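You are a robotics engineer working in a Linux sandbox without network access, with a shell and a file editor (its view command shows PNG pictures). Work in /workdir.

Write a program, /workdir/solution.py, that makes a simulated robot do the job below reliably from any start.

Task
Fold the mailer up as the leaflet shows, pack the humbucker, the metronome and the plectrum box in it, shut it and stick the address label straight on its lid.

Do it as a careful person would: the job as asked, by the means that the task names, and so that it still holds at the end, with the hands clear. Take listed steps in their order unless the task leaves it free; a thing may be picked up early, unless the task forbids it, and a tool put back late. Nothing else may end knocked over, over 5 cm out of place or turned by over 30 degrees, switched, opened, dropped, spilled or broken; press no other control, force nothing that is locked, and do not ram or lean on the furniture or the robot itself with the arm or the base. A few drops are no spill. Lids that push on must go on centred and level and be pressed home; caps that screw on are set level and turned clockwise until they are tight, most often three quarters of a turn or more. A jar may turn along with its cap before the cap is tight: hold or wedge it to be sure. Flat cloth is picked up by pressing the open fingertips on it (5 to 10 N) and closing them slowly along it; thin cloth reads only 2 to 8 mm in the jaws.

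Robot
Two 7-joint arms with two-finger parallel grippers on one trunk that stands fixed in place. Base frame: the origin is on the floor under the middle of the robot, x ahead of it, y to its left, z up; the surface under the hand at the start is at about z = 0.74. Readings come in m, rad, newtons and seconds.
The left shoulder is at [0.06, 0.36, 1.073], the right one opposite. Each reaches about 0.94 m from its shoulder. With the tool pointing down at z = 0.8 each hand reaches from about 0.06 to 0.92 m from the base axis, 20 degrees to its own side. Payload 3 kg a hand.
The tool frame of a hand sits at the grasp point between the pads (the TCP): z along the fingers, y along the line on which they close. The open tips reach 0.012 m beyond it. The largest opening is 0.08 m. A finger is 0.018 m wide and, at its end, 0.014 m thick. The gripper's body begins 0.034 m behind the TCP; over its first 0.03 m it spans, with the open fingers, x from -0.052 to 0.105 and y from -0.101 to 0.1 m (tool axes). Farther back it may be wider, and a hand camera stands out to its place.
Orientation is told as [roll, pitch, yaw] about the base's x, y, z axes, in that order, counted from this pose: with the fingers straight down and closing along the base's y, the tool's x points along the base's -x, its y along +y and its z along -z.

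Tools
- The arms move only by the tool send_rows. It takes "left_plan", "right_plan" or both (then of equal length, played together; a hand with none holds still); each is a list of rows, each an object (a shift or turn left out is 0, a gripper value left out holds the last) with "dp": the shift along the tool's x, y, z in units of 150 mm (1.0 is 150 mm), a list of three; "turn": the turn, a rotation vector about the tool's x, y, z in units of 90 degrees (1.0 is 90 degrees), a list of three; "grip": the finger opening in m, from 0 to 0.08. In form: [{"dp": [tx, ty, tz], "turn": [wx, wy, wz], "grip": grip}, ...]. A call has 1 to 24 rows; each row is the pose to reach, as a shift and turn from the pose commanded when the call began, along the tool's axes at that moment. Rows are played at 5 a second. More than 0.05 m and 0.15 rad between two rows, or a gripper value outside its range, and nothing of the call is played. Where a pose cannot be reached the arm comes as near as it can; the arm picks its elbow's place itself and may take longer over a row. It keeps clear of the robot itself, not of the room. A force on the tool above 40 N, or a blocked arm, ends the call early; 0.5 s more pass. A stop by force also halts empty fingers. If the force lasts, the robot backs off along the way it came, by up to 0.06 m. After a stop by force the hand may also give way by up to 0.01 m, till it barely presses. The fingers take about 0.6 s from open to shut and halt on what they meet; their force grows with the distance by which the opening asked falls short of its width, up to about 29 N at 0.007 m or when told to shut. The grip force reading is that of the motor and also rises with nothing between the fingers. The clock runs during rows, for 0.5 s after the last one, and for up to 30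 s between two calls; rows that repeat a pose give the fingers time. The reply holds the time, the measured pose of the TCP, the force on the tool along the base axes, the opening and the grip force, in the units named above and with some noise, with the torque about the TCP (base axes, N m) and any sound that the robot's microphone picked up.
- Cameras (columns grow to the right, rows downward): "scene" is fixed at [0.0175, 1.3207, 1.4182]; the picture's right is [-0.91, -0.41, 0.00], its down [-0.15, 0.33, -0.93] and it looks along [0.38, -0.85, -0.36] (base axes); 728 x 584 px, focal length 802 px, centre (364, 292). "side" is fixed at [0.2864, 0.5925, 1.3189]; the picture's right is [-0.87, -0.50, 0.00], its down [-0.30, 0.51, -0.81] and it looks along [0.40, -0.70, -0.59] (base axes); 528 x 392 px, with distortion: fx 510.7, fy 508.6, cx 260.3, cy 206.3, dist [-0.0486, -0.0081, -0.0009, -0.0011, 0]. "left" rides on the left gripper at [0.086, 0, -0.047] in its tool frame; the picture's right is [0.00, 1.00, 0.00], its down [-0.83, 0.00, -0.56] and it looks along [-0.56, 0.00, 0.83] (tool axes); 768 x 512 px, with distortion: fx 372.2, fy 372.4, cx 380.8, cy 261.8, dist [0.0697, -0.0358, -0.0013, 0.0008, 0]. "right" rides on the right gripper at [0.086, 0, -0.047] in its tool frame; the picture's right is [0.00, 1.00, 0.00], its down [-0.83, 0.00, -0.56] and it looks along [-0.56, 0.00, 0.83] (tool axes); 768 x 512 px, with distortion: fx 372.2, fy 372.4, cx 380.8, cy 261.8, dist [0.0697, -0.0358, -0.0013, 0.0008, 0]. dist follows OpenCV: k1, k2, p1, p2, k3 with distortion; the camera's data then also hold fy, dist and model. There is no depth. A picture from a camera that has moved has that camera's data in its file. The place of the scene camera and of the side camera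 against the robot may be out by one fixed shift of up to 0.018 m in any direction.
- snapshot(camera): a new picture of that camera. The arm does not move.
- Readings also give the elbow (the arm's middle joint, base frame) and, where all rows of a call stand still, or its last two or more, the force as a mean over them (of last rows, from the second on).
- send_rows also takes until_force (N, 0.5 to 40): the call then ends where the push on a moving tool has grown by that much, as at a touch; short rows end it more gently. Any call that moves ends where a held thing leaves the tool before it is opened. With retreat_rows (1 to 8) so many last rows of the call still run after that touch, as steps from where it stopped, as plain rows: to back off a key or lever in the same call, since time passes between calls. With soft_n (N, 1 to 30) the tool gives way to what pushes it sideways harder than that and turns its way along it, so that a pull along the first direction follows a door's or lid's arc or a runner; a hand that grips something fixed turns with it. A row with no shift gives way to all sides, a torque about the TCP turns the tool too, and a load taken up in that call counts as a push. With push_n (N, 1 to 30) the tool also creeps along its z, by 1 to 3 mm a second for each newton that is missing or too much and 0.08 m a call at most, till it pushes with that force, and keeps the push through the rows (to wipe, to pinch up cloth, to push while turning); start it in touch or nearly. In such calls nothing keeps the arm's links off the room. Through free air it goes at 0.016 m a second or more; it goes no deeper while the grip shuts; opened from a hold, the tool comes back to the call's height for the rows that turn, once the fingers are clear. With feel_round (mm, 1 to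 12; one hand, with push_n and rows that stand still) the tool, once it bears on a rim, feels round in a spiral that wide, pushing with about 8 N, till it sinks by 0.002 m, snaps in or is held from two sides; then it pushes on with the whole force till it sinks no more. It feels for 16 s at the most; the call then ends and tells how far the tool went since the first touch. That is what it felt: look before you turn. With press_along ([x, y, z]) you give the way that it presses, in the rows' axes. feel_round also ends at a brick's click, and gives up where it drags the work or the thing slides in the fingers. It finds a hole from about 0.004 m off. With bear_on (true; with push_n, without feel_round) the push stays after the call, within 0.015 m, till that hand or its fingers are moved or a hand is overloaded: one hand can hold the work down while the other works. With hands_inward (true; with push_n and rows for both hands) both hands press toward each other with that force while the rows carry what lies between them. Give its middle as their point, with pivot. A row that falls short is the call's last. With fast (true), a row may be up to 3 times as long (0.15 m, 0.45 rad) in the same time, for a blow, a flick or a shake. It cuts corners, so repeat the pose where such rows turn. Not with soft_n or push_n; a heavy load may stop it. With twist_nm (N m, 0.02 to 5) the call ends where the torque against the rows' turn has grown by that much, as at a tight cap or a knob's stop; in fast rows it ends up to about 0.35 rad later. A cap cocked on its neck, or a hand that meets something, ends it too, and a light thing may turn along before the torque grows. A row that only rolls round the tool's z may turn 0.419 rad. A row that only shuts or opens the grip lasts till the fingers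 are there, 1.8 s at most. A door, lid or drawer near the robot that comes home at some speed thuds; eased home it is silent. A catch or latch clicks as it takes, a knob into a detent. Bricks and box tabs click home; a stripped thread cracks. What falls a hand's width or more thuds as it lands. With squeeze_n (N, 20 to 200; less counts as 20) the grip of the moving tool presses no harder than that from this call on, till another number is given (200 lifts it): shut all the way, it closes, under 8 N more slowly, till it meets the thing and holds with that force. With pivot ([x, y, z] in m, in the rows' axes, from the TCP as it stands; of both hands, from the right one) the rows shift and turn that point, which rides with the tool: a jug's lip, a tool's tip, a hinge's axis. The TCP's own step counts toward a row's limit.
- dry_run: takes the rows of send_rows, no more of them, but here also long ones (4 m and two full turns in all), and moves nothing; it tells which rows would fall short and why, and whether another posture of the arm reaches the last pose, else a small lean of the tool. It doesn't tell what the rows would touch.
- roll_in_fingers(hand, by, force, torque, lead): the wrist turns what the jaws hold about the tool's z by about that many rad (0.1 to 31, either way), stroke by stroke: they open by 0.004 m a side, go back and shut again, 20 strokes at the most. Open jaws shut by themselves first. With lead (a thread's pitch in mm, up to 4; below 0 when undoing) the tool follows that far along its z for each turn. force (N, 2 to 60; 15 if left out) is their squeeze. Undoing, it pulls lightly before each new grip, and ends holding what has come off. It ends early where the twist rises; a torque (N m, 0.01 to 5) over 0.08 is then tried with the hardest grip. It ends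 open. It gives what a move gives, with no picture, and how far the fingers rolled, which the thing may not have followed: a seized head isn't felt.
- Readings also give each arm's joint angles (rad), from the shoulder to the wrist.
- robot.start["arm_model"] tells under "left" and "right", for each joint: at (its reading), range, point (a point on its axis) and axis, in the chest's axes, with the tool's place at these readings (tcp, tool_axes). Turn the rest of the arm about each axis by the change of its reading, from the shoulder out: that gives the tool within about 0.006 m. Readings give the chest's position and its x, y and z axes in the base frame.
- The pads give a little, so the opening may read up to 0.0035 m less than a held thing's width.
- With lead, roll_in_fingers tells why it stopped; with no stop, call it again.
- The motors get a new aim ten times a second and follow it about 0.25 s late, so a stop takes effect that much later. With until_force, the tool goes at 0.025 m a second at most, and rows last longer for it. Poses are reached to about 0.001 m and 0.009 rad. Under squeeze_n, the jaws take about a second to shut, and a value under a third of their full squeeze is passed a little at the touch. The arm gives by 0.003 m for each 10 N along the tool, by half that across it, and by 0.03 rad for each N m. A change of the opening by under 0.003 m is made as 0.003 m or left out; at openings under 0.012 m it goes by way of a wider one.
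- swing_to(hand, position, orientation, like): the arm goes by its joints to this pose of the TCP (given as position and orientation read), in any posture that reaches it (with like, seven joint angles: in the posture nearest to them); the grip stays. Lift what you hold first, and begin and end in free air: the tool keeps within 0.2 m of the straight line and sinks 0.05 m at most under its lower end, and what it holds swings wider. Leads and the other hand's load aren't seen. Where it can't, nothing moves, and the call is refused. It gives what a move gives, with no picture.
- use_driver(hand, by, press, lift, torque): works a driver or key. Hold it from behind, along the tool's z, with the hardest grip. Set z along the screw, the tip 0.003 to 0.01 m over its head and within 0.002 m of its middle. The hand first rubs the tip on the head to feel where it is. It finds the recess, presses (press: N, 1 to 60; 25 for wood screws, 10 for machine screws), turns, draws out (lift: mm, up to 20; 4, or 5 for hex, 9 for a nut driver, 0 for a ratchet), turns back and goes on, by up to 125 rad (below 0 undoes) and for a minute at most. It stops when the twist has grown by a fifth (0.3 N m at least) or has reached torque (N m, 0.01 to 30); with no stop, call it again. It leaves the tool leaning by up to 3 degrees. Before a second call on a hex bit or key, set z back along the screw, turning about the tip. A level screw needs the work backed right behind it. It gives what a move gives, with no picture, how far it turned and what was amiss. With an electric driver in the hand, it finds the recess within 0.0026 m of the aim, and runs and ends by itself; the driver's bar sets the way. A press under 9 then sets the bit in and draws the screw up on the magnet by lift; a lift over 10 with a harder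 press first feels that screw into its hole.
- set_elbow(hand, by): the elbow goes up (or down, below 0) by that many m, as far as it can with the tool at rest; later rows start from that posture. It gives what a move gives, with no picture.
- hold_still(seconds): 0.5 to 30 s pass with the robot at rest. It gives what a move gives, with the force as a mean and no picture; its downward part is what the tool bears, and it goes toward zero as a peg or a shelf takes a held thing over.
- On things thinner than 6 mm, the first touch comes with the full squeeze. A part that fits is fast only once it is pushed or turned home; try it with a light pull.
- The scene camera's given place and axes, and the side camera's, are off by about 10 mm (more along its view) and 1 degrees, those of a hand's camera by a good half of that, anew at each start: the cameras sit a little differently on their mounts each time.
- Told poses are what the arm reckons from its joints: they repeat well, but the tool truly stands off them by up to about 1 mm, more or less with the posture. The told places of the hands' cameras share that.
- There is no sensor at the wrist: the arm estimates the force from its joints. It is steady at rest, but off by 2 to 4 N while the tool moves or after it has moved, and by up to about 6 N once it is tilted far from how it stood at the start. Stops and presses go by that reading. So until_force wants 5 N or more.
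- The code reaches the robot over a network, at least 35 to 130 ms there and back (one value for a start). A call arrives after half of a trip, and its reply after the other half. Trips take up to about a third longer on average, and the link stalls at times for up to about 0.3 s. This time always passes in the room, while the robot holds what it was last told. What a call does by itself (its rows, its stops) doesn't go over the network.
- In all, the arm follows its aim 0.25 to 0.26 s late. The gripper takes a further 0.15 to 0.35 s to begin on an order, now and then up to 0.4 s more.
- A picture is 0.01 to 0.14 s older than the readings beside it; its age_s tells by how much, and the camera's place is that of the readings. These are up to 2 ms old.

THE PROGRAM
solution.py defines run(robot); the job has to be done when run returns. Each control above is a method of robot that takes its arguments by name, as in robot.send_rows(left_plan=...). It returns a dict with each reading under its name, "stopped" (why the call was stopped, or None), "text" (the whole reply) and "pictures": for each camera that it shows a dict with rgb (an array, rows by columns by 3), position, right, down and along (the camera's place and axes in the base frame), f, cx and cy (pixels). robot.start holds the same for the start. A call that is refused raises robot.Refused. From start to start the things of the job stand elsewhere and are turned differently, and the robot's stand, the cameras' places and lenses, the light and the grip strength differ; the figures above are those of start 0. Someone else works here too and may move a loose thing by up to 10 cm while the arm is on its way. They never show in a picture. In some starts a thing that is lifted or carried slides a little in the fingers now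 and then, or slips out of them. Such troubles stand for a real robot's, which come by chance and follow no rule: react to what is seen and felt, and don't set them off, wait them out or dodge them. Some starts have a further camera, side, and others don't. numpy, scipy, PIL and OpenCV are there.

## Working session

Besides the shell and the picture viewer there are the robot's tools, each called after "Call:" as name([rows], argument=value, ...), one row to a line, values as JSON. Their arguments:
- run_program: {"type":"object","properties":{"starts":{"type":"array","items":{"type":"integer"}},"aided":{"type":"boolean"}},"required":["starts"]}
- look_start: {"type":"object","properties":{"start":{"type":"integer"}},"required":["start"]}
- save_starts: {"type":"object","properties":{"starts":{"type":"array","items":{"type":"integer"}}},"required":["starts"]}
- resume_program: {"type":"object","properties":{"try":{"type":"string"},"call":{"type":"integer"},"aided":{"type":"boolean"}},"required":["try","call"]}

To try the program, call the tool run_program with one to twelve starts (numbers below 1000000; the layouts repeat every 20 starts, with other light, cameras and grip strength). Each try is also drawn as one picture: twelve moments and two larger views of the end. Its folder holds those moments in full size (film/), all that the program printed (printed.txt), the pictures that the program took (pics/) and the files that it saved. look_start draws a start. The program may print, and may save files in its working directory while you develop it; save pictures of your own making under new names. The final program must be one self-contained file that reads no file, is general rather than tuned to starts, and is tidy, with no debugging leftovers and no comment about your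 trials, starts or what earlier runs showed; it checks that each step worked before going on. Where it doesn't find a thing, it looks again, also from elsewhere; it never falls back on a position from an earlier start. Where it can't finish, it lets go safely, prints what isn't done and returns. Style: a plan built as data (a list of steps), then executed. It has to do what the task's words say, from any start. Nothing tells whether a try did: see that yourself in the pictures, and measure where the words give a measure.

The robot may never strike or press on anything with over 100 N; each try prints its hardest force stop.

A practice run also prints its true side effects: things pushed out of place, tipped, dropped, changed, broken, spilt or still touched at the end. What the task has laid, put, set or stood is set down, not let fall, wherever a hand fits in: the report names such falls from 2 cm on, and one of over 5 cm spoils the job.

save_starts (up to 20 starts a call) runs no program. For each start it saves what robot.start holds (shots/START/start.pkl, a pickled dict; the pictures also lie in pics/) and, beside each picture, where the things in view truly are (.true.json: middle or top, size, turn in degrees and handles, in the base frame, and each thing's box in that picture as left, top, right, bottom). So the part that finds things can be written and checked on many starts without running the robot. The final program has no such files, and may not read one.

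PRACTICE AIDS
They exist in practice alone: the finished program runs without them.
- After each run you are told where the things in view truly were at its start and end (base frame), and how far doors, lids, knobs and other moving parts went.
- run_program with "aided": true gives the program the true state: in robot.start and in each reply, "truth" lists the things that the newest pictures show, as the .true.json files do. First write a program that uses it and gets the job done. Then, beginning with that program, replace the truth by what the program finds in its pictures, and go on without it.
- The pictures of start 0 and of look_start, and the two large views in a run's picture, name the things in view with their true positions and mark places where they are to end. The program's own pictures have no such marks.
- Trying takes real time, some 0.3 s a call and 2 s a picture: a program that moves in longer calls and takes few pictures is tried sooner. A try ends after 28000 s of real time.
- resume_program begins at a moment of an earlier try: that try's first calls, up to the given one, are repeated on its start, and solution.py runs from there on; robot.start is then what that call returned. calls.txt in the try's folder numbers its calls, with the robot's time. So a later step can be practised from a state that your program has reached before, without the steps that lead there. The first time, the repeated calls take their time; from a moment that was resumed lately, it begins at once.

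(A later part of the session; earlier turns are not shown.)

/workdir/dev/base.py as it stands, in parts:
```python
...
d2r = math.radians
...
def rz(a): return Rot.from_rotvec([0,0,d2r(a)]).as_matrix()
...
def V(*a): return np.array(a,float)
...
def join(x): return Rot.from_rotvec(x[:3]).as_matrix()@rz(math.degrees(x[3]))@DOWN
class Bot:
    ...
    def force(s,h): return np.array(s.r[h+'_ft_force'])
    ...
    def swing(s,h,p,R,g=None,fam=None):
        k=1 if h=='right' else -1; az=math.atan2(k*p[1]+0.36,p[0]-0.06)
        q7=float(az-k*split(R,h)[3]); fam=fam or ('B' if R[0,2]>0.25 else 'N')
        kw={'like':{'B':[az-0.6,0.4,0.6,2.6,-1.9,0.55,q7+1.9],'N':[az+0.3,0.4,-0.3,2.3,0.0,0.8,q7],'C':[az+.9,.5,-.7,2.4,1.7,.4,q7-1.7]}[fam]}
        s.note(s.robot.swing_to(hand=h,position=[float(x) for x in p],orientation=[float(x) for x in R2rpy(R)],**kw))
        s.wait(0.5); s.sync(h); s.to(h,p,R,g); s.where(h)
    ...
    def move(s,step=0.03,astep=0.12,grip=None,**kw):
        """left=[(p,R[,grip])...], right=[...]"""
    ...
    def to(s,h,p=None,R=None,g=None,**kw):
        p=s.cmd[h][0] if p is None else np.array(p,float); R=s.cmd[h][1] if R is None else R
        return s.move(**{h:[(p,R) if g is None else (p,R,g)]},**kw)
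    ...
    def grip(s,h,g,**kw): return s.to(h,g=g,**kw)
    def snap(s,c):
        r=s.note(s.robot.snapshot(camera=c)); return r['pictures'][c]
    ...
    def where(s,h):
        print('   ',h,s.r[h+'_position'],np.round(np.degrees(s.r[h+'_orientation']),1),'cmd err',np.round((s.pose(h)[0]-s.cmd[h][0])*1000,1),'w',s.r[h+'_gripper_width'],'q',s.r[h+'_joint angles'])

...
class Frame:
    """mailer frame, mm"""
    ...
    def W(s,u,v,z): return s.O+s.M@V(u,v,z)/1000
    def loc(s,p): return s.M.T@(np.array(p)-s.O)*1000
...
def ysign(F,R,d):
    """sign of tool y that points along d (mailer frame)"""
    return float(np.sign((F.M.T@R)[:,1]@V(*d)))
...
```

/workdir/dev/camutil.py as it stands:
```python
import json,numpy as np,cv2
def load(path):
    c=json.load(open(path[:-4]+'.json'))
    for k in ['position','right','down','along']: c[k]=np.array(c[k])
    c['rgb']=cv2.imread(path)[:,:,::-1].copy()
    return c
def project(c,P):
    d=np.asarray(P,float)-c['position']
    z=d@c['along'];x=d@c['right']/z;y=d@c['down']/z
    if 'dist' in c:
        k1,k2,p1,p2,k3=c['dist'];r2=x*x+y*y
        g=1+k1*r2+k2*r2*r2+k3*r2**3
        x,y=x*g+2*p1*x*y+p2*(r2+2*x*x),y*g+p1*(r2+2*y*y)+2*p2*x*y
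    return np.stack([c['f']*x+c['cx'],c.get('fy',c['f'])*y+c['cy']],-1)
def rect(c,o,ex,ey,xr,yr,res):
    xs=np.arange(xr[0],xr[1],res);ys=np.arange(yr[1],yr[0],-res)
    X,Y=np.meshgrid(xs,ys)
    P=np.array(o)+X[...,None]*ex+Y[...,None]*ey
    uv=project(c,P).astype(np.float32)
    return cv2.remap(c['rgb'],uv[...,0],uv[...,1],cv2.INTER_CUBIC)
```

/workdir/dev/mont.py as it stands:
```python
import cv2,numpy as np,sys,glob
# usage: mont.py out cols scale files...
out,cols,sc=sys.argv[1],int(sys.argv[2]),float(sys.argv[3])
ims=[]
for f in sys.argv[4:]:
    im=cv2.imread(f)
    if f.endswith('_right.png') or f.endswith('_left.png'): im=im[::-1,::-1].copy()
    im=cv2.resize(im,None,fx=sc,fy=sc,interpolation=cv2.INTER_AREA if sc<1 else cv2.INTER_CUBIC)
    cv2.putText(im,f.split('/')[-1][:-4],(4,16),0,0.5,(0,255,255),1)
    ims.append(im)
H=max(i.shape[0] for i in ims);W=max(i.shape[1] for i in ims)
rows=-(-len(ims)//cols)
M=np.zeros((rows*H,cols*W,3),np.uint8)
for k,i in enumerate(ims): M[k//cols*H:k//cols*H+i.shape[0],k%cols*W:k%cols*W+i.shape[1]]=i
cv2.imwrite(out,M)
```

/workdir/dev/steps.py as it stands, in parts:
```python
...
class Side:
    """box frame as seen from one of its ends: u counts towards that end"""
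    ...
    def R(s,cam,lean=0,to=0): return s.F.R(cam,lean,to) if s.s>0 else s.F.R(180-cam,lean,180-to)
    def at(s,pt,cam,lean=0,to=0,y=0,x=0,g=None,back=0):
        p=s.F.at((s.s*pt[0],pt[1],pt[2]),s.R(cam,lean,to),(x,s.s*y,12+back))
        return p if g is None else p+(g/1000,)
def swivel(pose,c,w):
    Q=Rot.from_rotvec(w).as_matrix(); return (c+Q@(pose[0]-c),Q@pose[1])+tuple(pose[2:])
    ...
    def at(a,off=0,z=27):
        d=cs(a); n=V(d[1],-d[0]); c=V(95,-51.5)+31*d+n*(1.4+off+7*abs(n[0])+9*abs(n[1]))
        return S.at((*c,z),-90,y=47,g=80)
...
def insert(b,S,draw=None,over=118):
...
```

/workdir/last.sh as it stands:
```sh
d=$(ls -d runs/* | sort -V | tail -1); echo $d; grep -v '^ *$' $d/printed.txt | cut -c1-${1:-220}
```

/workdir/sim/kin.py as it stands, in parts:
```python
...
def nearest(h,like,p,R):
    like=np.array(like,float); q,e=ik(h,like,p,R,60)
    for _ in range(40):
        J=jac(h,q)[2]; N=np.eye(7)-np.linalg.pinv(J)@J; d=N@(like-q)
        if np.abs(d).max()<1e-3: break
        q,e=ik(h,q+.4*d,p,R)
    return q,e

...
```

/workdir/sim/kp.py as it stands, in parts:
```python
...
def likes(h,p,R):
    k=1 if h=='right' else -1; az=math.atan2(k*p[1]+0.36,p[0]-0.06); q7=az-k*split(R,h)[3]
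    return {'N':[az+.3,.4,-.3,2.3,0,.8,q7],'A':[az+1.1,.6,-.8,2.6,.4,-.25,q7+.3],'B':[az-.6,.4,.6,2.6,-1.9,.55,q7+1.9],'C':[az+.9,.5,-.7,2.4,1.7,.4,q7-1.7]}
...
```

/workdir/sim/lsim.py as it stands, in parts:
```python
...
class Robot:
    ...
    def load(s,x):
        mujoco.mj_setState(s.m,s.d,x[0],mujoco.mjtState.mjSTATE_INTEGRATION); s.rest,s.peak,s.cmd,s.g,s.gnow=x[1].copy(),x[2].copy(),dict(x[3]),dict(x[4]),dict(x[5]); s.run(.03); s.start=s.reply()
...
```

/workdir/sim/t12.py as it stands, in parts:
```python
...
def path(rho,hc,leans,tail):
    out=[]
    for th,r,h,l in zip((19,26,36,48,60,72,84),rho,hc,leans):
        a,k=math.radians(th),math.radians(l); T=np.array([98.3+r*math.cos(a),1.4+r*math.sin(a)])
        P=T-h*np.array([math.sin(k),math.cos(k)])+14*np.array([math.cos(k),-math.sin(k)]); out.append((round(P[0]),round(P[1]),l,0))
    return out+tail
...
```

View /workdir/v/a.png

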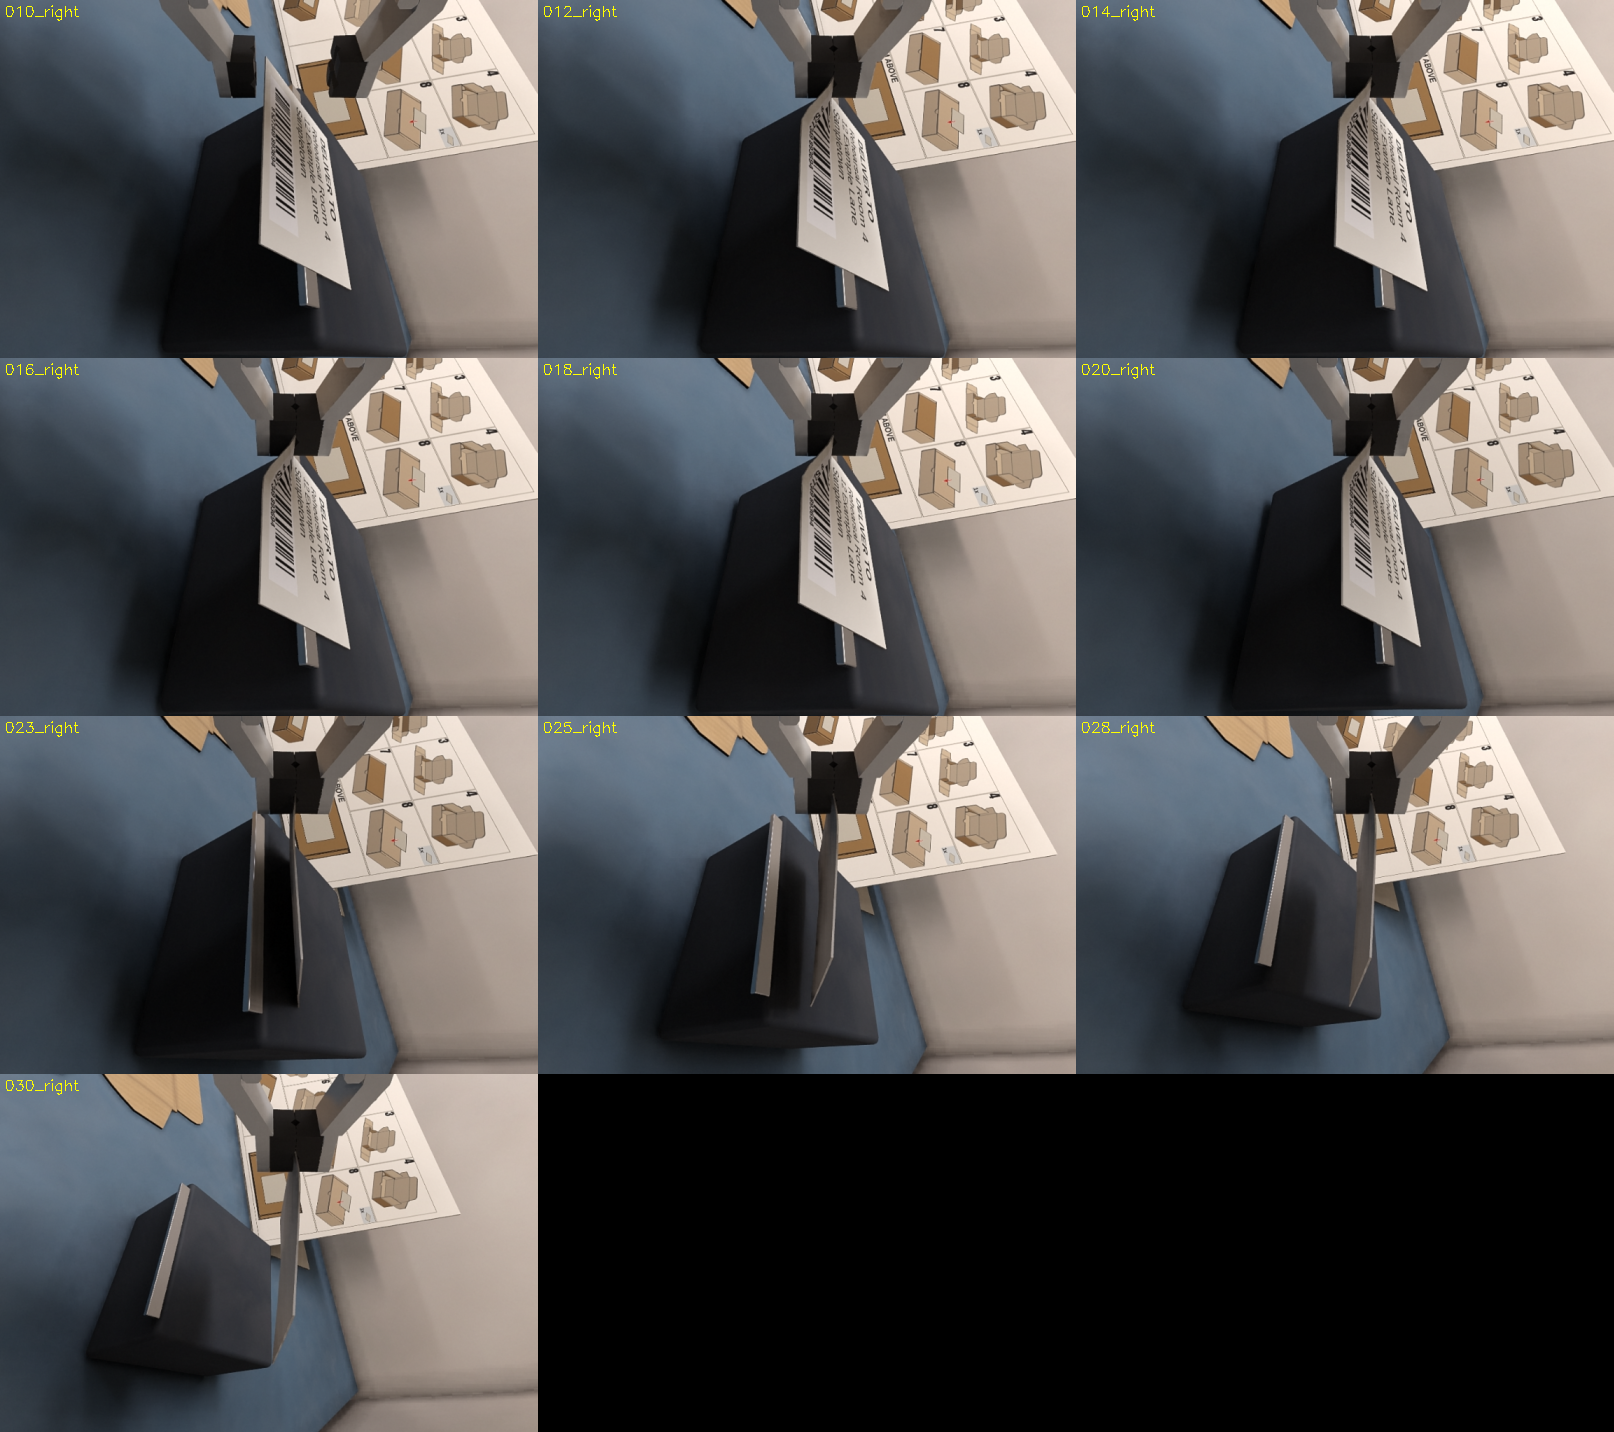

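```bash
cd /workdir; cat > dev/e36.py <<'E'
def label_pose(L,v,z,lean,g=None,u=0,back=0,y=0):
    p=L.at((u,v,z),L.R(0,lean,-90),(0,y,12+back))
    return p if g is None else p+(g/1000,)
def run_(robot):
    b=Bot(robot); b.lenient=1
    b.to('left',[.5,.33,1.0]); b.to('right',[.45,-.2,1.0]); 
    L=Frame(V(.647,-.33,.74),rz(-109)); F=Frame(V(.537,.083,.74),rz(-90)); G=[L]
    def say(tag,cams=('right',)):
        for c in cams: b.snap(c)
        t=b.T['address label']; print(tag,G[0].loc(t['centre']).round(1),t['yaw'],t['tilt'],t['foot_top_z'],b.r['right_gripper_width'],(G[0].M.T@b.force('right')).round(1),(G[0].M.T@V(*b.r['right_ft_torque'])).round(2),L.loc(b.T['label feeder']['centre']).round(1))
    def arc(a,r=8,v0=-10,g=None,back=0,u=-31,dz=0): return label_pose(L,v0-r*math.cos(d2r(a)),75.5+dz+r*math.sin(d2r(a)),90-a,g,u,back=back)
    b.swing('right',*label_pose(L,-60,220,0,30))
    b.move(right=[arc(35,g=30,back=80)]); b.where('right')
    b.move(right=[arc(35)]); say('at'); b.where('right')
    b.grip('right',0); say('pinched')
    for a in (4,8,14,22):
        b.move(right=[swivel(arc(35),L.W(-13,0,76),L.M[:,1]*d2r(a))],step=0.002,astep=0.04); say(f'roll {a}')
    b.move(right=[swivel(arc(35,dz=10),L.W(-13,0,86),L.M[:,1]*d2r(22))],step=0.002,astep=0.04); say('up')
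    b.move(right=[arc(35,dz=30)],step=0.003,astep=0.04); say('up')
    b.move(right=[arc(35,dz=70)]); say('up'); G[0]=F
    S=Side(F,1)
    b.move(left=[F.at((-150,40,120),F.R(180,35,180))+(0.08,)]); b.where('left')
    def lay(h,g=None,back=0,dv=0): return label_pose(F,-15+dv,55.6+h,55,g,-14,back,y=0 if not g else ysign(F,F.R(0,55,-90),(0,0,-1))*g/2)
    b.move(right=[lay(90),lay(45)]); b.where('right'); say('over',('left',))
    for h in(30,24,18,14,12.5):
        b.move(right=[lay(h)],step=0.003); say(f'h {h}',('left',))
    b.move(right=[lay(13,8)]*3); say('open',('left','right'))
    for dv in(-5,-10,-16,-25,-50):
        b.move(right=[lay(13,8,dv=dv)],step=0.003); say(f'back {dv}',('left',))
    b.move(right=[lay(80,8,dv=-60)]); say('end',('left','right','side'))
E
cat dev/base.py dev/steps.py dev/e36.py > solution.py
```

```text
(no output)
```

Call:
resume_program(try="050_start1", call=382, aided=true)

```text
start 1: the program ran to its end; ended at 650 s after 55 calls; force stops 0; side effects: po label is still touched; picture: runs/057_start1/film.png
truly, at the start (base frame, m): mailer middle [0.521, -0.018, 0.741], turned -91.0 degrees; humbucker middle [0.586, 0.333, 0.75], turned 125.0 degrees; mailer inside top [0.525, -0.018, 0.743], turned -91.0 degrees; metronome middle [0.635, 0.217, 0.749], turned 26.0 degrees; plectrum box middle [0.737, 0.342, 0.749], turned 141.0 degrees; address label middle [0.647, -0.33, 0.816], turned -109.0 degrees; power lead middle [0.575, 0.472, 0.742]; power plug middle [0.687, 0.451, 0.745], turned 90.0 degrees; power plug middle [0.687, 0.493, 0.745], turned 90.0 degrees; patch lead middle [0.573, 0.558, 0.743]; patch plug middle [0.694, 0.537, 0.746], turned 90.0 degrees; mailer right back ear middle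 [0.594, -0.137, 0.741], turned to 0.0 degrees (shut 90.0, open 0.0); mailer right wall top middle [0.517, -0.172, 0.741], turned to 0.0 degrees (shut 90.0, open 0.0); mailer right inner wall middle [0.516, -0.201, 0.741], turned to 0.0 degrees (shut 90.0, open 0.0); mailer right lid wing middle [0.673, -0.128, 0.741], turned to 0.0 degrees (shut 90.0, open 0.0); patch plug middle [0.694, 0.579, 0.746], turned 90.0 degrees
truly, at the end (base frame, m): mailer middle [0.537, 0.083, 0.741], turned -90.0 degrees; address label middle [0.47, 0.07, 0.854], turned -110.0 degrees; mailer left wall top middle [0.537, 0.178, 0.794], turned to 94.3 degrees (shut 90.0, open 0.0); mailer tuck flap middle [0.488, 0.082, 0.771], turned to 90.7 degrees (shut 90.0, open 0.0); mailer front wall middle [0.485, 0.082, 0.768], turned to 89.2 degrees (shut 90.0, open 0.0); mailer lid middle [0.537, 0.083, 0.795], turned to 88.8 degrees (shut 90.0, open 0.0); mailer left outer wall middle [0.537, 0.181, 0.768], turned to 89.5 degrees (shut 90.0, open 0.0); mailer left lid wing middle [0.536, 0.17, 0.775], turned to 88.7 degrees (shut 90.0, open 0.0); mailer left inner wall middle [0.537, 0.174, 0.768], turned to 84.9 degrees (shut 90.0, open 0.0); mailer right wall top middle [0.537, -0.013, 0.795], turned to 87.1 degrees (shut 90.0, open 0.0); mailer right inner wall middle [0.537, -0.009, 0.769], turned to 92.1 degrees (shut 90.0, open 0.0); mailer back wall middle [0.588, 0.083, 0.768], turned to 91.1 degrees (shut 90.0, open 0.0); mailer right outer wall middle [0.537, -0.016, 0.768], turned to 89.5 degrees (shut 90.0, open 0.0); power lead middle [0.575, 0.472, 0.742]; power plug middle [0.687, 0.451, 0.745], turned 90.0 degrees; power plug middle [0.687, 0.493, 0.745], turned 90.0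 degrees
truly, parts that move: mailer right back ear turns from 90 (shut) to 0 (open) degrees: 0 at the start, 0 to 0 on the way, 0 at the end; mailer right wall top turns from 90 (shut) to 0 (open) degrees: 0 at the start, 0 to 87.1 on the way, 87.1 at the end; mailer right inner wall turns from 90 (shut) to 0 (open) degrees: 0 at the start, 0 to 92.1 on the way, 92.1 at the end; mailer right lid wing turns from 90 (shut) to 0 (open) degrees: 0 at the start, 0 to 88.7 on the way, 88.7 at the end; mailer left wall top turns from 90 (shut) to 0 (open) degrees: 94.9 at the start, 94.3 to 94.9 on the way, 94.3 at the end; mailer lid turns from 90 (shut) to 0 (open) degrees: 88.7 at the start, 88.7 to 88.8 on the way, 88.8 at the end; mailer left lid wing turns from 90 (shut) to 0 (open) degrees: 88.5 at the start, 88.5 to 88.8 on the way, 88.7 at the end; mailer left outer wall turns from 90 (shut) to 0 (open) degrees: 89.5 at the start, 89.5 to 89.5 on the way, 89.5 at the end
```

```bash
cd /workdir; ./last.sh 300; d=$(ls -d runs/* | sort -V | tail -1); python3 dev/mont.py v/a.png 4 0.6 $(ls $d/pics/*.png | grep left)
```

```text
runs/057_start1
    right [0.5906, -0.3102, 0.9724] [ 0.1 -0.1 71. ] cmd err [0.3 0.3 0.4] w 0.0296 q [0.576, 0.093, -0.487, 2.241, 0.063, 0.82, -1.19]
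    right [0.5708, -0.2719, 0.8732] [-55.2   0.   70.9] cmd err [ 0.6 -1.1  0.3] w 0.0296 q [1.031, 0.314, -0.78, 2.429, -2.283, 0.457, 1.321]
at [ 0.  0. 76.] -109.0 0 [0.815, 0.816] 0.0296 [ 2.7 -1.1  0.3] [0.23 0.22 0.22] [-0.2 52.8 37. ]
    right [0.633, -0.2926, 0.8266] [-55.    0.2  70.9] cmd err [ 0.9 -0.5 -0.4] w 0.0296 q [0.84, 0.581, -0.661, 2.18, -2.423, 0.375, 1.524]
pinched [ 0.  0. 81.] -109.0 0 [0.815, 0.827] 0.0002 [ 2.1 -1.9  0.2] [0.16 0.27 0.03] [-0.2 52.8 37. ]
roll 4 [ 0.9  0.3 83. ] -109.0 2 [0.815, 0.83] 0.0002 [ 4.1 -2.7  0.3] [0.17 0.23 0.02] [-0.2 52.8 37. ]
roll 8 [ 0.9  0.3 83. ] -109.0 2 [0.815, 0.832] 0.0002 [ 4.2 -1.8 -0.9] [0.16 0.27 0.1 ] [-0.2 52.8 37. ]
roll 14 [ 1.9  0.7 85. ] -109.0 3 [0.815, 0.835] 0.0002 [ 3.1 -3.2  0.3] [0.14 0.25 0.08] [-0.2 52.8 37. ]
roll 22 [ 2.5  1.9 86. ] -109.0 2 [0.815, 0.837] 0.0002 [ 1.3 -2.9  0.5] [0.27 0.33 0.01] [-0.2 52.8 37. ]
up [ 2.2  2.9 91. ] -107.0 15 [0.815, 0.847] 0.0002 [ 1.8 -1.6 -0.1] [0.34 0.36 0.04] [-0.2 52.8 37. ]
up [-0.9 -3.5 98. ] -113.0 40 [0.817, 0.859] 0.0002 [ 1.9 -1.2  0.3] [0.34 0.28 0.11] [-0.2 52.8 37. ]
up [  0.   -3.2 138. ] -113.0 40 [0.856, 0.899] 0.0002 [ 0.6 -0.9  0. ] [ 0.37  0.14 -0.04] [-0.2 52.8 37. ]
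    left [0.578, 0.2404, 0.8705] [  0.3 -35.2 -90.3] cmd err [1.  0.5 0.7] w 0.0798 q [0.024, 0.307, 0.079, 2.264, 0.946, 0.752, -2.246]
    right [0.5131, 0.0962, 0.8473] [-55.2  -0.1  90. ] cmd err [ 0.9 -0.8 -0.2] w 0.0002 q [0.77, 0.555, 0.136, 2.023, -1.799, 0.764, 0.859]
over [18. -1. 88.] -93.0 38 [0.808, 0.848] 0.0002 [ 1.9 -1.4  0.2] [0.32 0.15 0.1 ] [-0.2 52.8 37. ]
h 30 [17. -0. 74.] -92.0 36 [0.796, 0.833] 0.0002 [ 0.9 -0.7  0.1] [0.27 0.15 0.12] [-0.2 52.8 37. ]
h 24 [17.  1. 71.] -91.0 28 [0.796, 0.826] 0.0002 [ 0.9 -1.2 -0.2] [0.32 0.17 0.14] [-0.2 52.8 37. ]
h 18 [17.  2. 68.] -91.0 19 [0.796, 0.82] 0.0002 [ 1.7 -1.4 -0.5] [0.36 0.26 0.2 ] [-0.2 52.8 37. ]
h 14 [17.  2. 66.] -91.0 14 [0.796, 0.816] 0.0002 [ 1.6 -0.8 -0.2] [0.28 0.28 0.19] [-0.2 52.8 37. ]
h 12.5 [17.  2. 65.] -91.0 12 [0.796, 0.815] 0.0002 [ 2.2 -0.9  1.1] [0.27 0.26 0.23] [-0.2 52.8 37. ]
open [17.  4. 66.] -91.0 16 [0.796, 0.815] 0.0084 [ 0.7 -1.2  0.1] [ 0.36  0.18 -0.07] [-0.2 52.8 37. ]
back -5 [17. -2. 66.] -91.0 17 [0.796, 0.815] 0.0084 [ 0.5 -1.3  1. ] [ 0.22  0.26 -0.02] [-0.2 52.8 37. ]
back -10 [17. -6. 66.] -91.0 17 [0.796, 0.815] 0.0084 [ 0.8 -1.2  0.5] [0.2  0.29 0.05] [-0.2 52.8 37. ]
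back -16 [ 18. -12.  66.] -91.0 17 [0.796, 0.815] 0.0084 [ 0.7 -0.3  0.2] [0.24 0.27 0.05] [-0.2 52.8 37. ]
back -25 [ 17. -21.  66.] -91.0 17 [0.796, 0.815] 0.0084 [ 1.6 -2.5 -0.8] [0.39 0.3  0.05] [-0.2 52.8 37. ]
back -50 [ 17. -46.  66.] -91.0 16 [0.796, 0.815] 0.0084 [ 2.1 -0.4  0.8] [0.21 0.25 0.1 ] [-0.2 52.8 37. ]
end [ 14. -66. 115.] -107.0 46 [0.822, 0.888] 0.0082 [ 3.2 -2.1 -0.8] [0.47 0.26 0.12] [-0.2 52.8 37. ]
```

View /workdir/v/a.png

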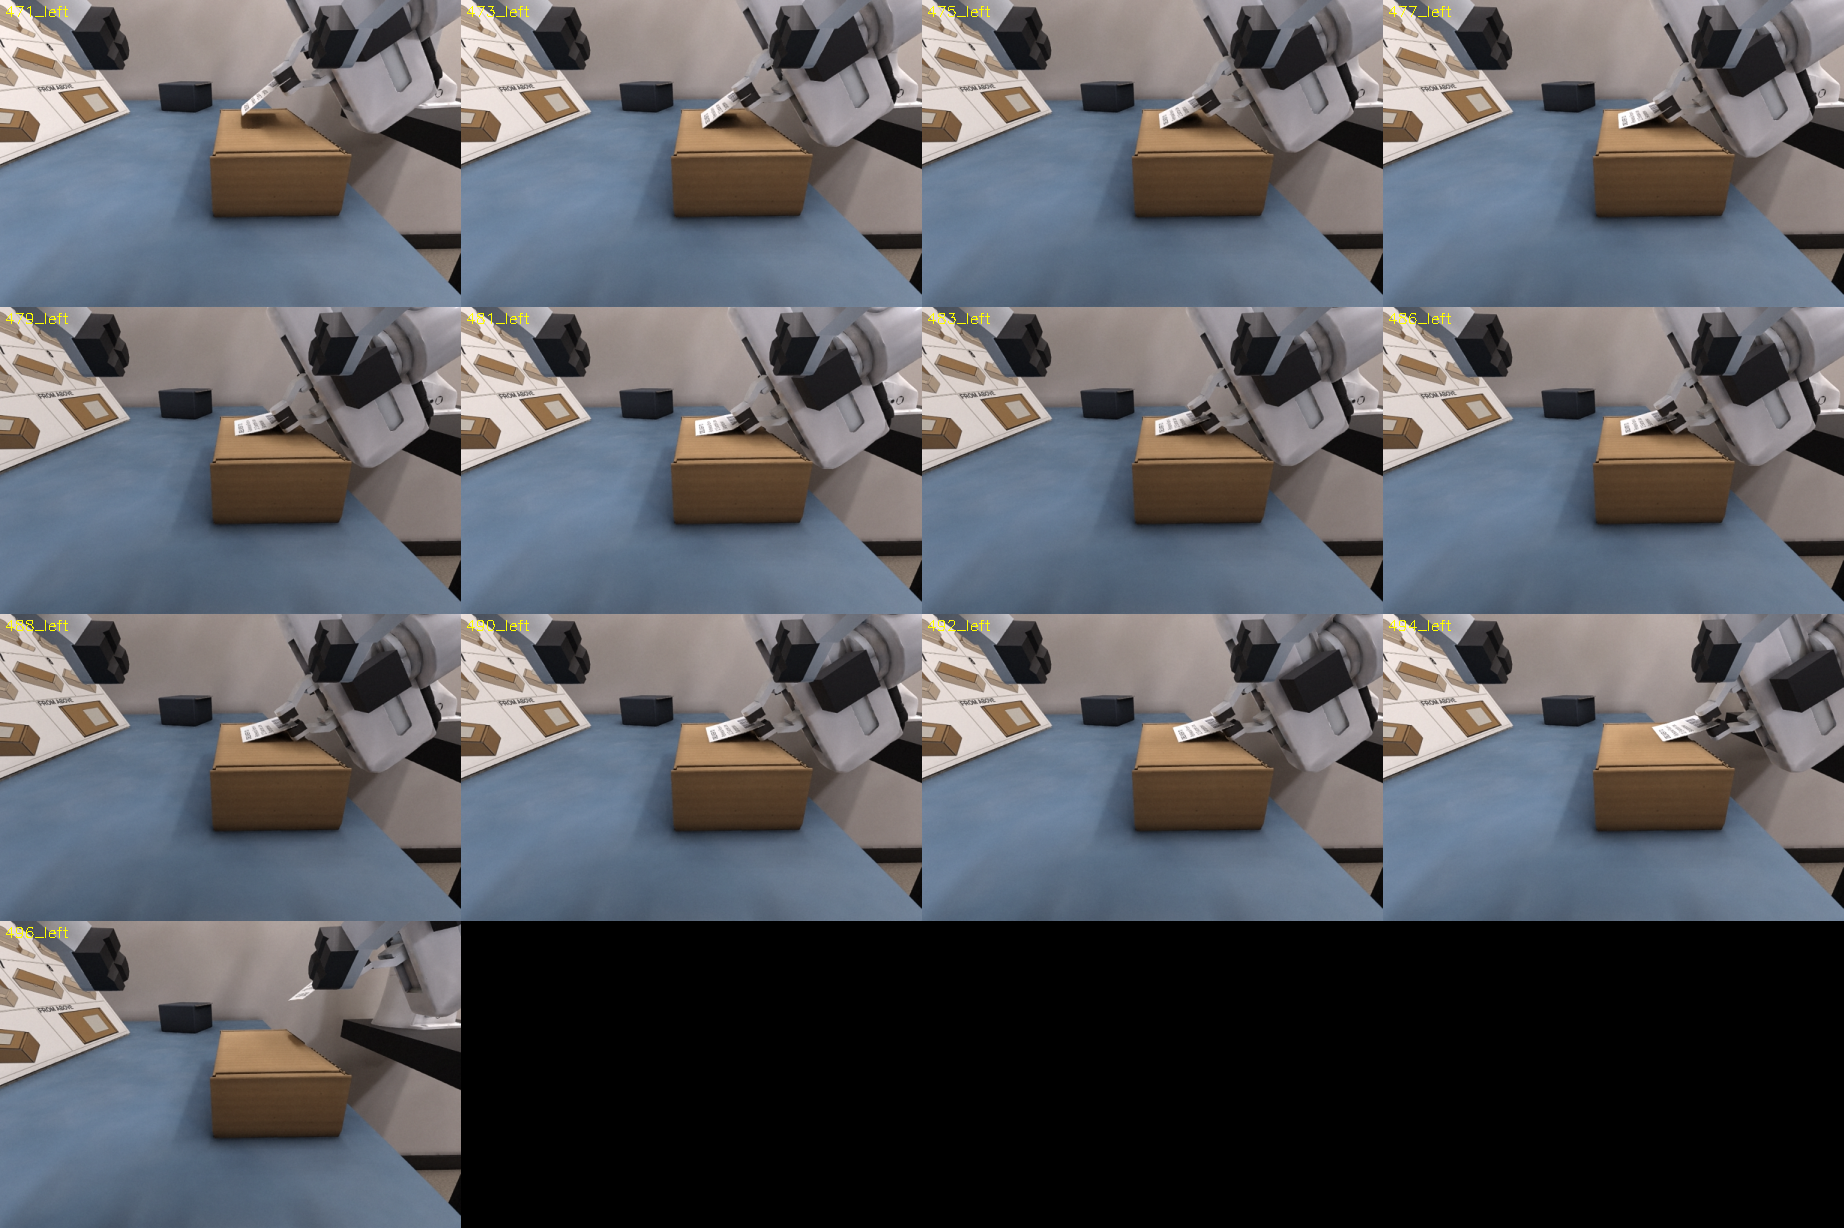

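```bash
cd /workdir; sed -n 410,440p runs/057_start1/calls.txt | tr '\n' ';'; echo
cat > sim/k2.py <<'E'
exec(open('/workdir/sim/kp.py').read())
import json
rng=np.random.default_rng(0)
def truth(s,name):
    for cam in('right','scene','side','left'):
        t=json.load(open(f'/workdir/shots/{s}/pics/000_{cam}.true.json')); t=t if isinstance(t,list) else [v for v in t.values() if isinstance(v,list)][0]
        for x in t:
            if x['name']==name: return x
lo,hi=kin.M['right']['range'].T
def pose(L,u,pitch,az,cam): return L.at((u,-10-8*math.cos(d2r(pitch)),75.5+8*math.sin(d2r(pitch))),L.R(cam+az,90-pitch,-90+az))
for s in range(20):
    t=truth(s,'address label'); L=Frame(V(*t['centre'][:2],.74),rz(t['yaw'])); out=[]
    for pitch in(35,50,65):
        best=(-1,)
        for n in 'NB':
            p,R=pose(L,-32,pitch,0,0); like=likes('right',p,R)[n]
            if n=='N': like[4]=-2.2; like[5]=.5; like[0]+=.5; like[2]-=.4; like[6]+=2.3
            q,e=kin.nearest('right',like,p,R)
            m=np.minimum(q-lo,hi-q); out.append(f"{n}{pitch}: {e:.3f} m{m.min():.2f}({m.argmin()+1}) e{kin.fk('right',q)[2][:,1].min():.2f}")
    print(s,t['centre'][:2],t['yaw'],' | '.join(out))
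print(lo,hi)
E
python3 sim/k2.py
```

```text
410 635.0 s snapshot;411 636.6 s send_rows;412 636.6 s snapshot;413 637.6 s send_rows;414 637.6 s snapshot;415 638.5 s send_rows;416 638.6 s snapshot;417 639.5 s send_rows;418 639.6 s snapshot;419 640.3 s send_rows;420 640.4 s snapshot;421 641.5 s send_rows;422 641.5 s snapshot;423 641.6 s snapshot;424 642.5 s send_rows;425 642.6 s snapshot;426 643.5 s send_rows;427 643.6 s snapshot;428 644.5 s send_rows;429 644.6 s snapshot;430 645.7 s send_rows;431 645.8 s snapshot;432 648.1 s send_rows;433 648.1 s snapshot;434 649.8 s send_rows;435 649.8 s snapshot;436 649.9 s snapshot;437 649.9 s snapshot;
0 [0.628, -0.329] -107.0 N35: 0.000 m0.39(5) e-0.36 | B35: 0.000 m0.44(5) e-0.43 | N50: 0.000 m0.56(5) e-0.36 | B50: 0.000 m0.76(5) e-0.43 | N65: 0.000 m0.16(6) e-0.36 | B65: 0.000 m0.80(4) e-0.45
1 [0.647, -0.33] -109.0 N35: 0.000 m0.46(5) e-0.36 | B35: 0.000 m0.49(5) e-0.43 | N50: 0.000 m0.62(6) e-0.36 | B50: 0.000 m0.83(5) e-0.43 | N65: 0.000 m0.73(6) e-0.36 | B65: 0.000 m0.86(4) e-0.46
2 [0.676, -0.323] -82.0 N35: 0.000 m0.00(5) e-0.57 | B35: 0.137 m0.61(6) e-0.47 | N50: 0.000 m-0.02(5) e-0.39 | B50: 0.000 m0.49(5) e-0.50 | N65: 0.000 m0.14(6) e-0.37 | B65: 0.000 m0.86(6) e-0.49
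3 [0.454, -0.343] -96.0 N35: 0.000 m0.10(5) e-0.36 | B35: 0.000 m0.10(5) e-0.38 | N50: 0.000 m0.08(5) e-0.36 | B50: 0.000 m0.18(5) e-0.38 | N65: 0.000 m0.25(5) e-0.36 | B65: 0.000 m0.38(4) e-0.39
4 [0.523, -0.366] -119.0 N35: 0.000 m0.46(4) e-0.36 | B35: 0.000 m0.41(4) e-0.40 | N50: 0.000 m0.55(4) e-0.36 | B50: 0.000 m0.48(4) e-0.40 | N65: 0.000 m0.32(6) e-0.36 | B65: 0.000 m0.52(4) e-0.41
5 [0.362, -0.435] -105.0 N35: 0.021 m0.00(4) e-0.37 | B35: 0.021 m0.00(4) e-0.37 | N50: 0.000 m0.00(4) e-0.49 | B50: 0.000 m0.00(4) e-0.49 | N65: 0.000 m0.09(5) e-0.43 | B65: 0.000 m0.07(4) e-0.52
6 [0.483, -0.409] -61.0 N35: 0.000 m0.00(5) e-0.68 | B35: 0.000 m-0.03(5) e-0.68 | N50: 0.000 m0.01(5) e-0.61 | B50: 0.000 m0.29(5) e-0.64 | N65: 0.000 m0.32(5) e-0.51 | B65: 0.000 m0.47(6) e-0.52
7 [0.581, -0.386] -61.0 N35: 0.000 m0.00(5) e-0.67 | B35: 0.000 m0.16(5) e-0.68 | N50: 0.000 m0.05(5) e-0.58 | B50: 0.000 m0.41(5) e-0.61 | N65: 0.000 m0.05(6) e-0.50 | B65: 0.000 m0.29(6) e-0.49
8 [0.493, -0.454] -56.0 N35: 0.000 m0.13(5) e-0.68 | B35: 0.000 m0.36(5) e-0.68 | N50: 0.000 m0.25(5) e-0.62 | B50: 0.000 m0.48(6) e-0.63 | N65: 0.000 m0.00(6) e-0.56 | B65: 0.000 m0.28(6) e-0.57
9 [0.631, -0.321] -90.0 N35: 0.000 m0.00(5) e-0.39 | B35: 0.000 m0.06(5) e-0.47 | N50: 0.000 m0.02(5) e-0.36 | B50: 0.000 m0.47(5) e-0.46 | N65: 0.000 m0.26(6) e-0.36 | B65: 0.000 m0.79(4) e-0.46
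10 [0.629, -0.36] -70.0 N35: 0.000 m0.00(5) e-0.66 | B35: 0.166 m0.34(6) e-0.38 | N50: 0.000 m0.00(5) e-0.51 | B50: 0.000 m0.37(5) e-0.57 | N65: 0.000 m0.19(6) e-0.45 | B65: 0.000 m0.71(6) e-0.51
11 [0.543, -0.342] -123.0 N35: 0.000 m0.55(4) e-0.36 | B35: 0.000 m0.50(4) e-0.40 | N50: 0.000 m0.60(4) e-0.36 | B50: 0.000 m0.55(4) e-0.40 | N65: 0.000 m0.56(4) e-0.36 | B65: 0.000 m0.59(4) e-0.42
12 [0.587, -0.417] -60.0 N35: 0.000 m0.00(5) e-0.67 | B35: 0.000 m0.00(6) e-0.62 | N50: 0.000 m0.17(5) e-0.59 | B50: 0.000 m0.51(5) e-0.61 | N65: 0.000 m0.03(6) e-0.53 | B65: 0.000 m0.23(6) e-0.52
13 [0.588, -0.298] -106.0 N35: 0.000 m0.46(5) e-0.36 | B35: 0.000 m0.48(5) e-0.41 | N50: 0.000 m0.58(5) e-0.36 | B50: 0.000 m0.67(4) e-0.41 | N65: 0.000 m0.23(6) e-0.36 | B65: 0.000 m0.70(4) e-0.43
14 [0.591, -0.385] -107.0 N35: 0.000 m0.20(5) e-0.36 | B35: 0.000 m0.28(5) e-0.44 | N50: 0.000 m0.29(5) e-0.36 | B50: 0.000 m0.58(5) e-0.44 | N65: 0.000 m0.31(6) e-0.39 | B65: 0.000 m0.69(4) e-0.45
15 [0.421, -0.349] -103.0 N35: 0.000 m0.09(4) e-0.36 | B35: 0.000 m0.08(4) e-0.37 | N50: 0.000 m0.21(4) e-0.36 | B50: 0.000 m0.20(4) e-0.36 | N65: 0.000 m0.35(4) e-0.36 | B65: 0.000 m0.30(4) e-0.37
16 [0.423, -0.272] -91.0 N35: 0.000 m0.13(4) e-0.36 | B35: 0.000 m0.11(4) e-0.37 | N50: 0.000 m0.25(4) e-0.36 | B50: 0.000 m0.24(4) e-0.36 | N65: 0.000 m0.40(4) e-0.36 | B65: 0.000 m0.32(4) e-0.37
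17 [0.607, -0.364] -114.0 N35: 0.000 m0.49(5) e-0.36 | B35: 0.000 m0.51(5) e-0.42 | N50: 0.000 m0.65(5) e-0.36 | B50: 0.000 m0.71(4) e-0.43 | N65: 0.000 m0.19(6) e-0.36 | B65: 0.000 m0.74(4) e-0.45
18 [0.423, -0.335] -93.0 N35: 0.000 m0.07(4) e-0.36 | B35: 0.166 m0.00(4) e-0.40 | N50: 0.000 m0.08(5) e-0.36 | B50: 0.000 m0.09(5) e-0.36 | N65: 0.000 m0.16(5) e-0.36 | B65: 0.000 m0.33(4) e-0.38
19 [0.371, -0.398] -79.0 N35: 0.247 m0.57(5) e-0.36 | B35: 0.000 m0.00(5) e-0.49 | N50: 0.000 m0.00(5) e-0.61 | B50: 0.000 m0.00(5) e-0.61 | N65: 0.000 m0.18(4) e-0.49 | B65: 0.000 m0.12(4) e-0.53
[-2.86 -1.73 -2.86  0.1  -2.86 -0.58 -3.65] [2.86 1.73 2.86 3.04 2.86 3.12 2.08]
```

```bash
cd /workdir; python3 - <<'E'
import json,glob,sys,numpy as np,cv2
sys.path.insert(0,'dev')
from camutil import *
ims=[]
for s in range(20):
    out=None
    for cam in('right',):
        c=load(f'shots/{s}/pics/000_{cam}.png')
        im=rect(c,[0,0,.74],np.array([0,-1.,0]),np.array([1.,0,0]),(0.1,0.8),(0.2,1.05),.002)[:,:,::-1].copy()
    for y in(.4,.5,.6): x=int((y-.1)/.002); cv2.line(im,(x,0),(x,500),(0,255,255),1)
    cv2.putText(im,str(s),(4,16),0,.6,(0,255,255),1); ims.append(im)
cv2.imwrite('v/a.png',np.vstack([np.hstack(ims[i:i+5]) for i in range(0,20,5)]))
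E
```

```text
(no output)
```

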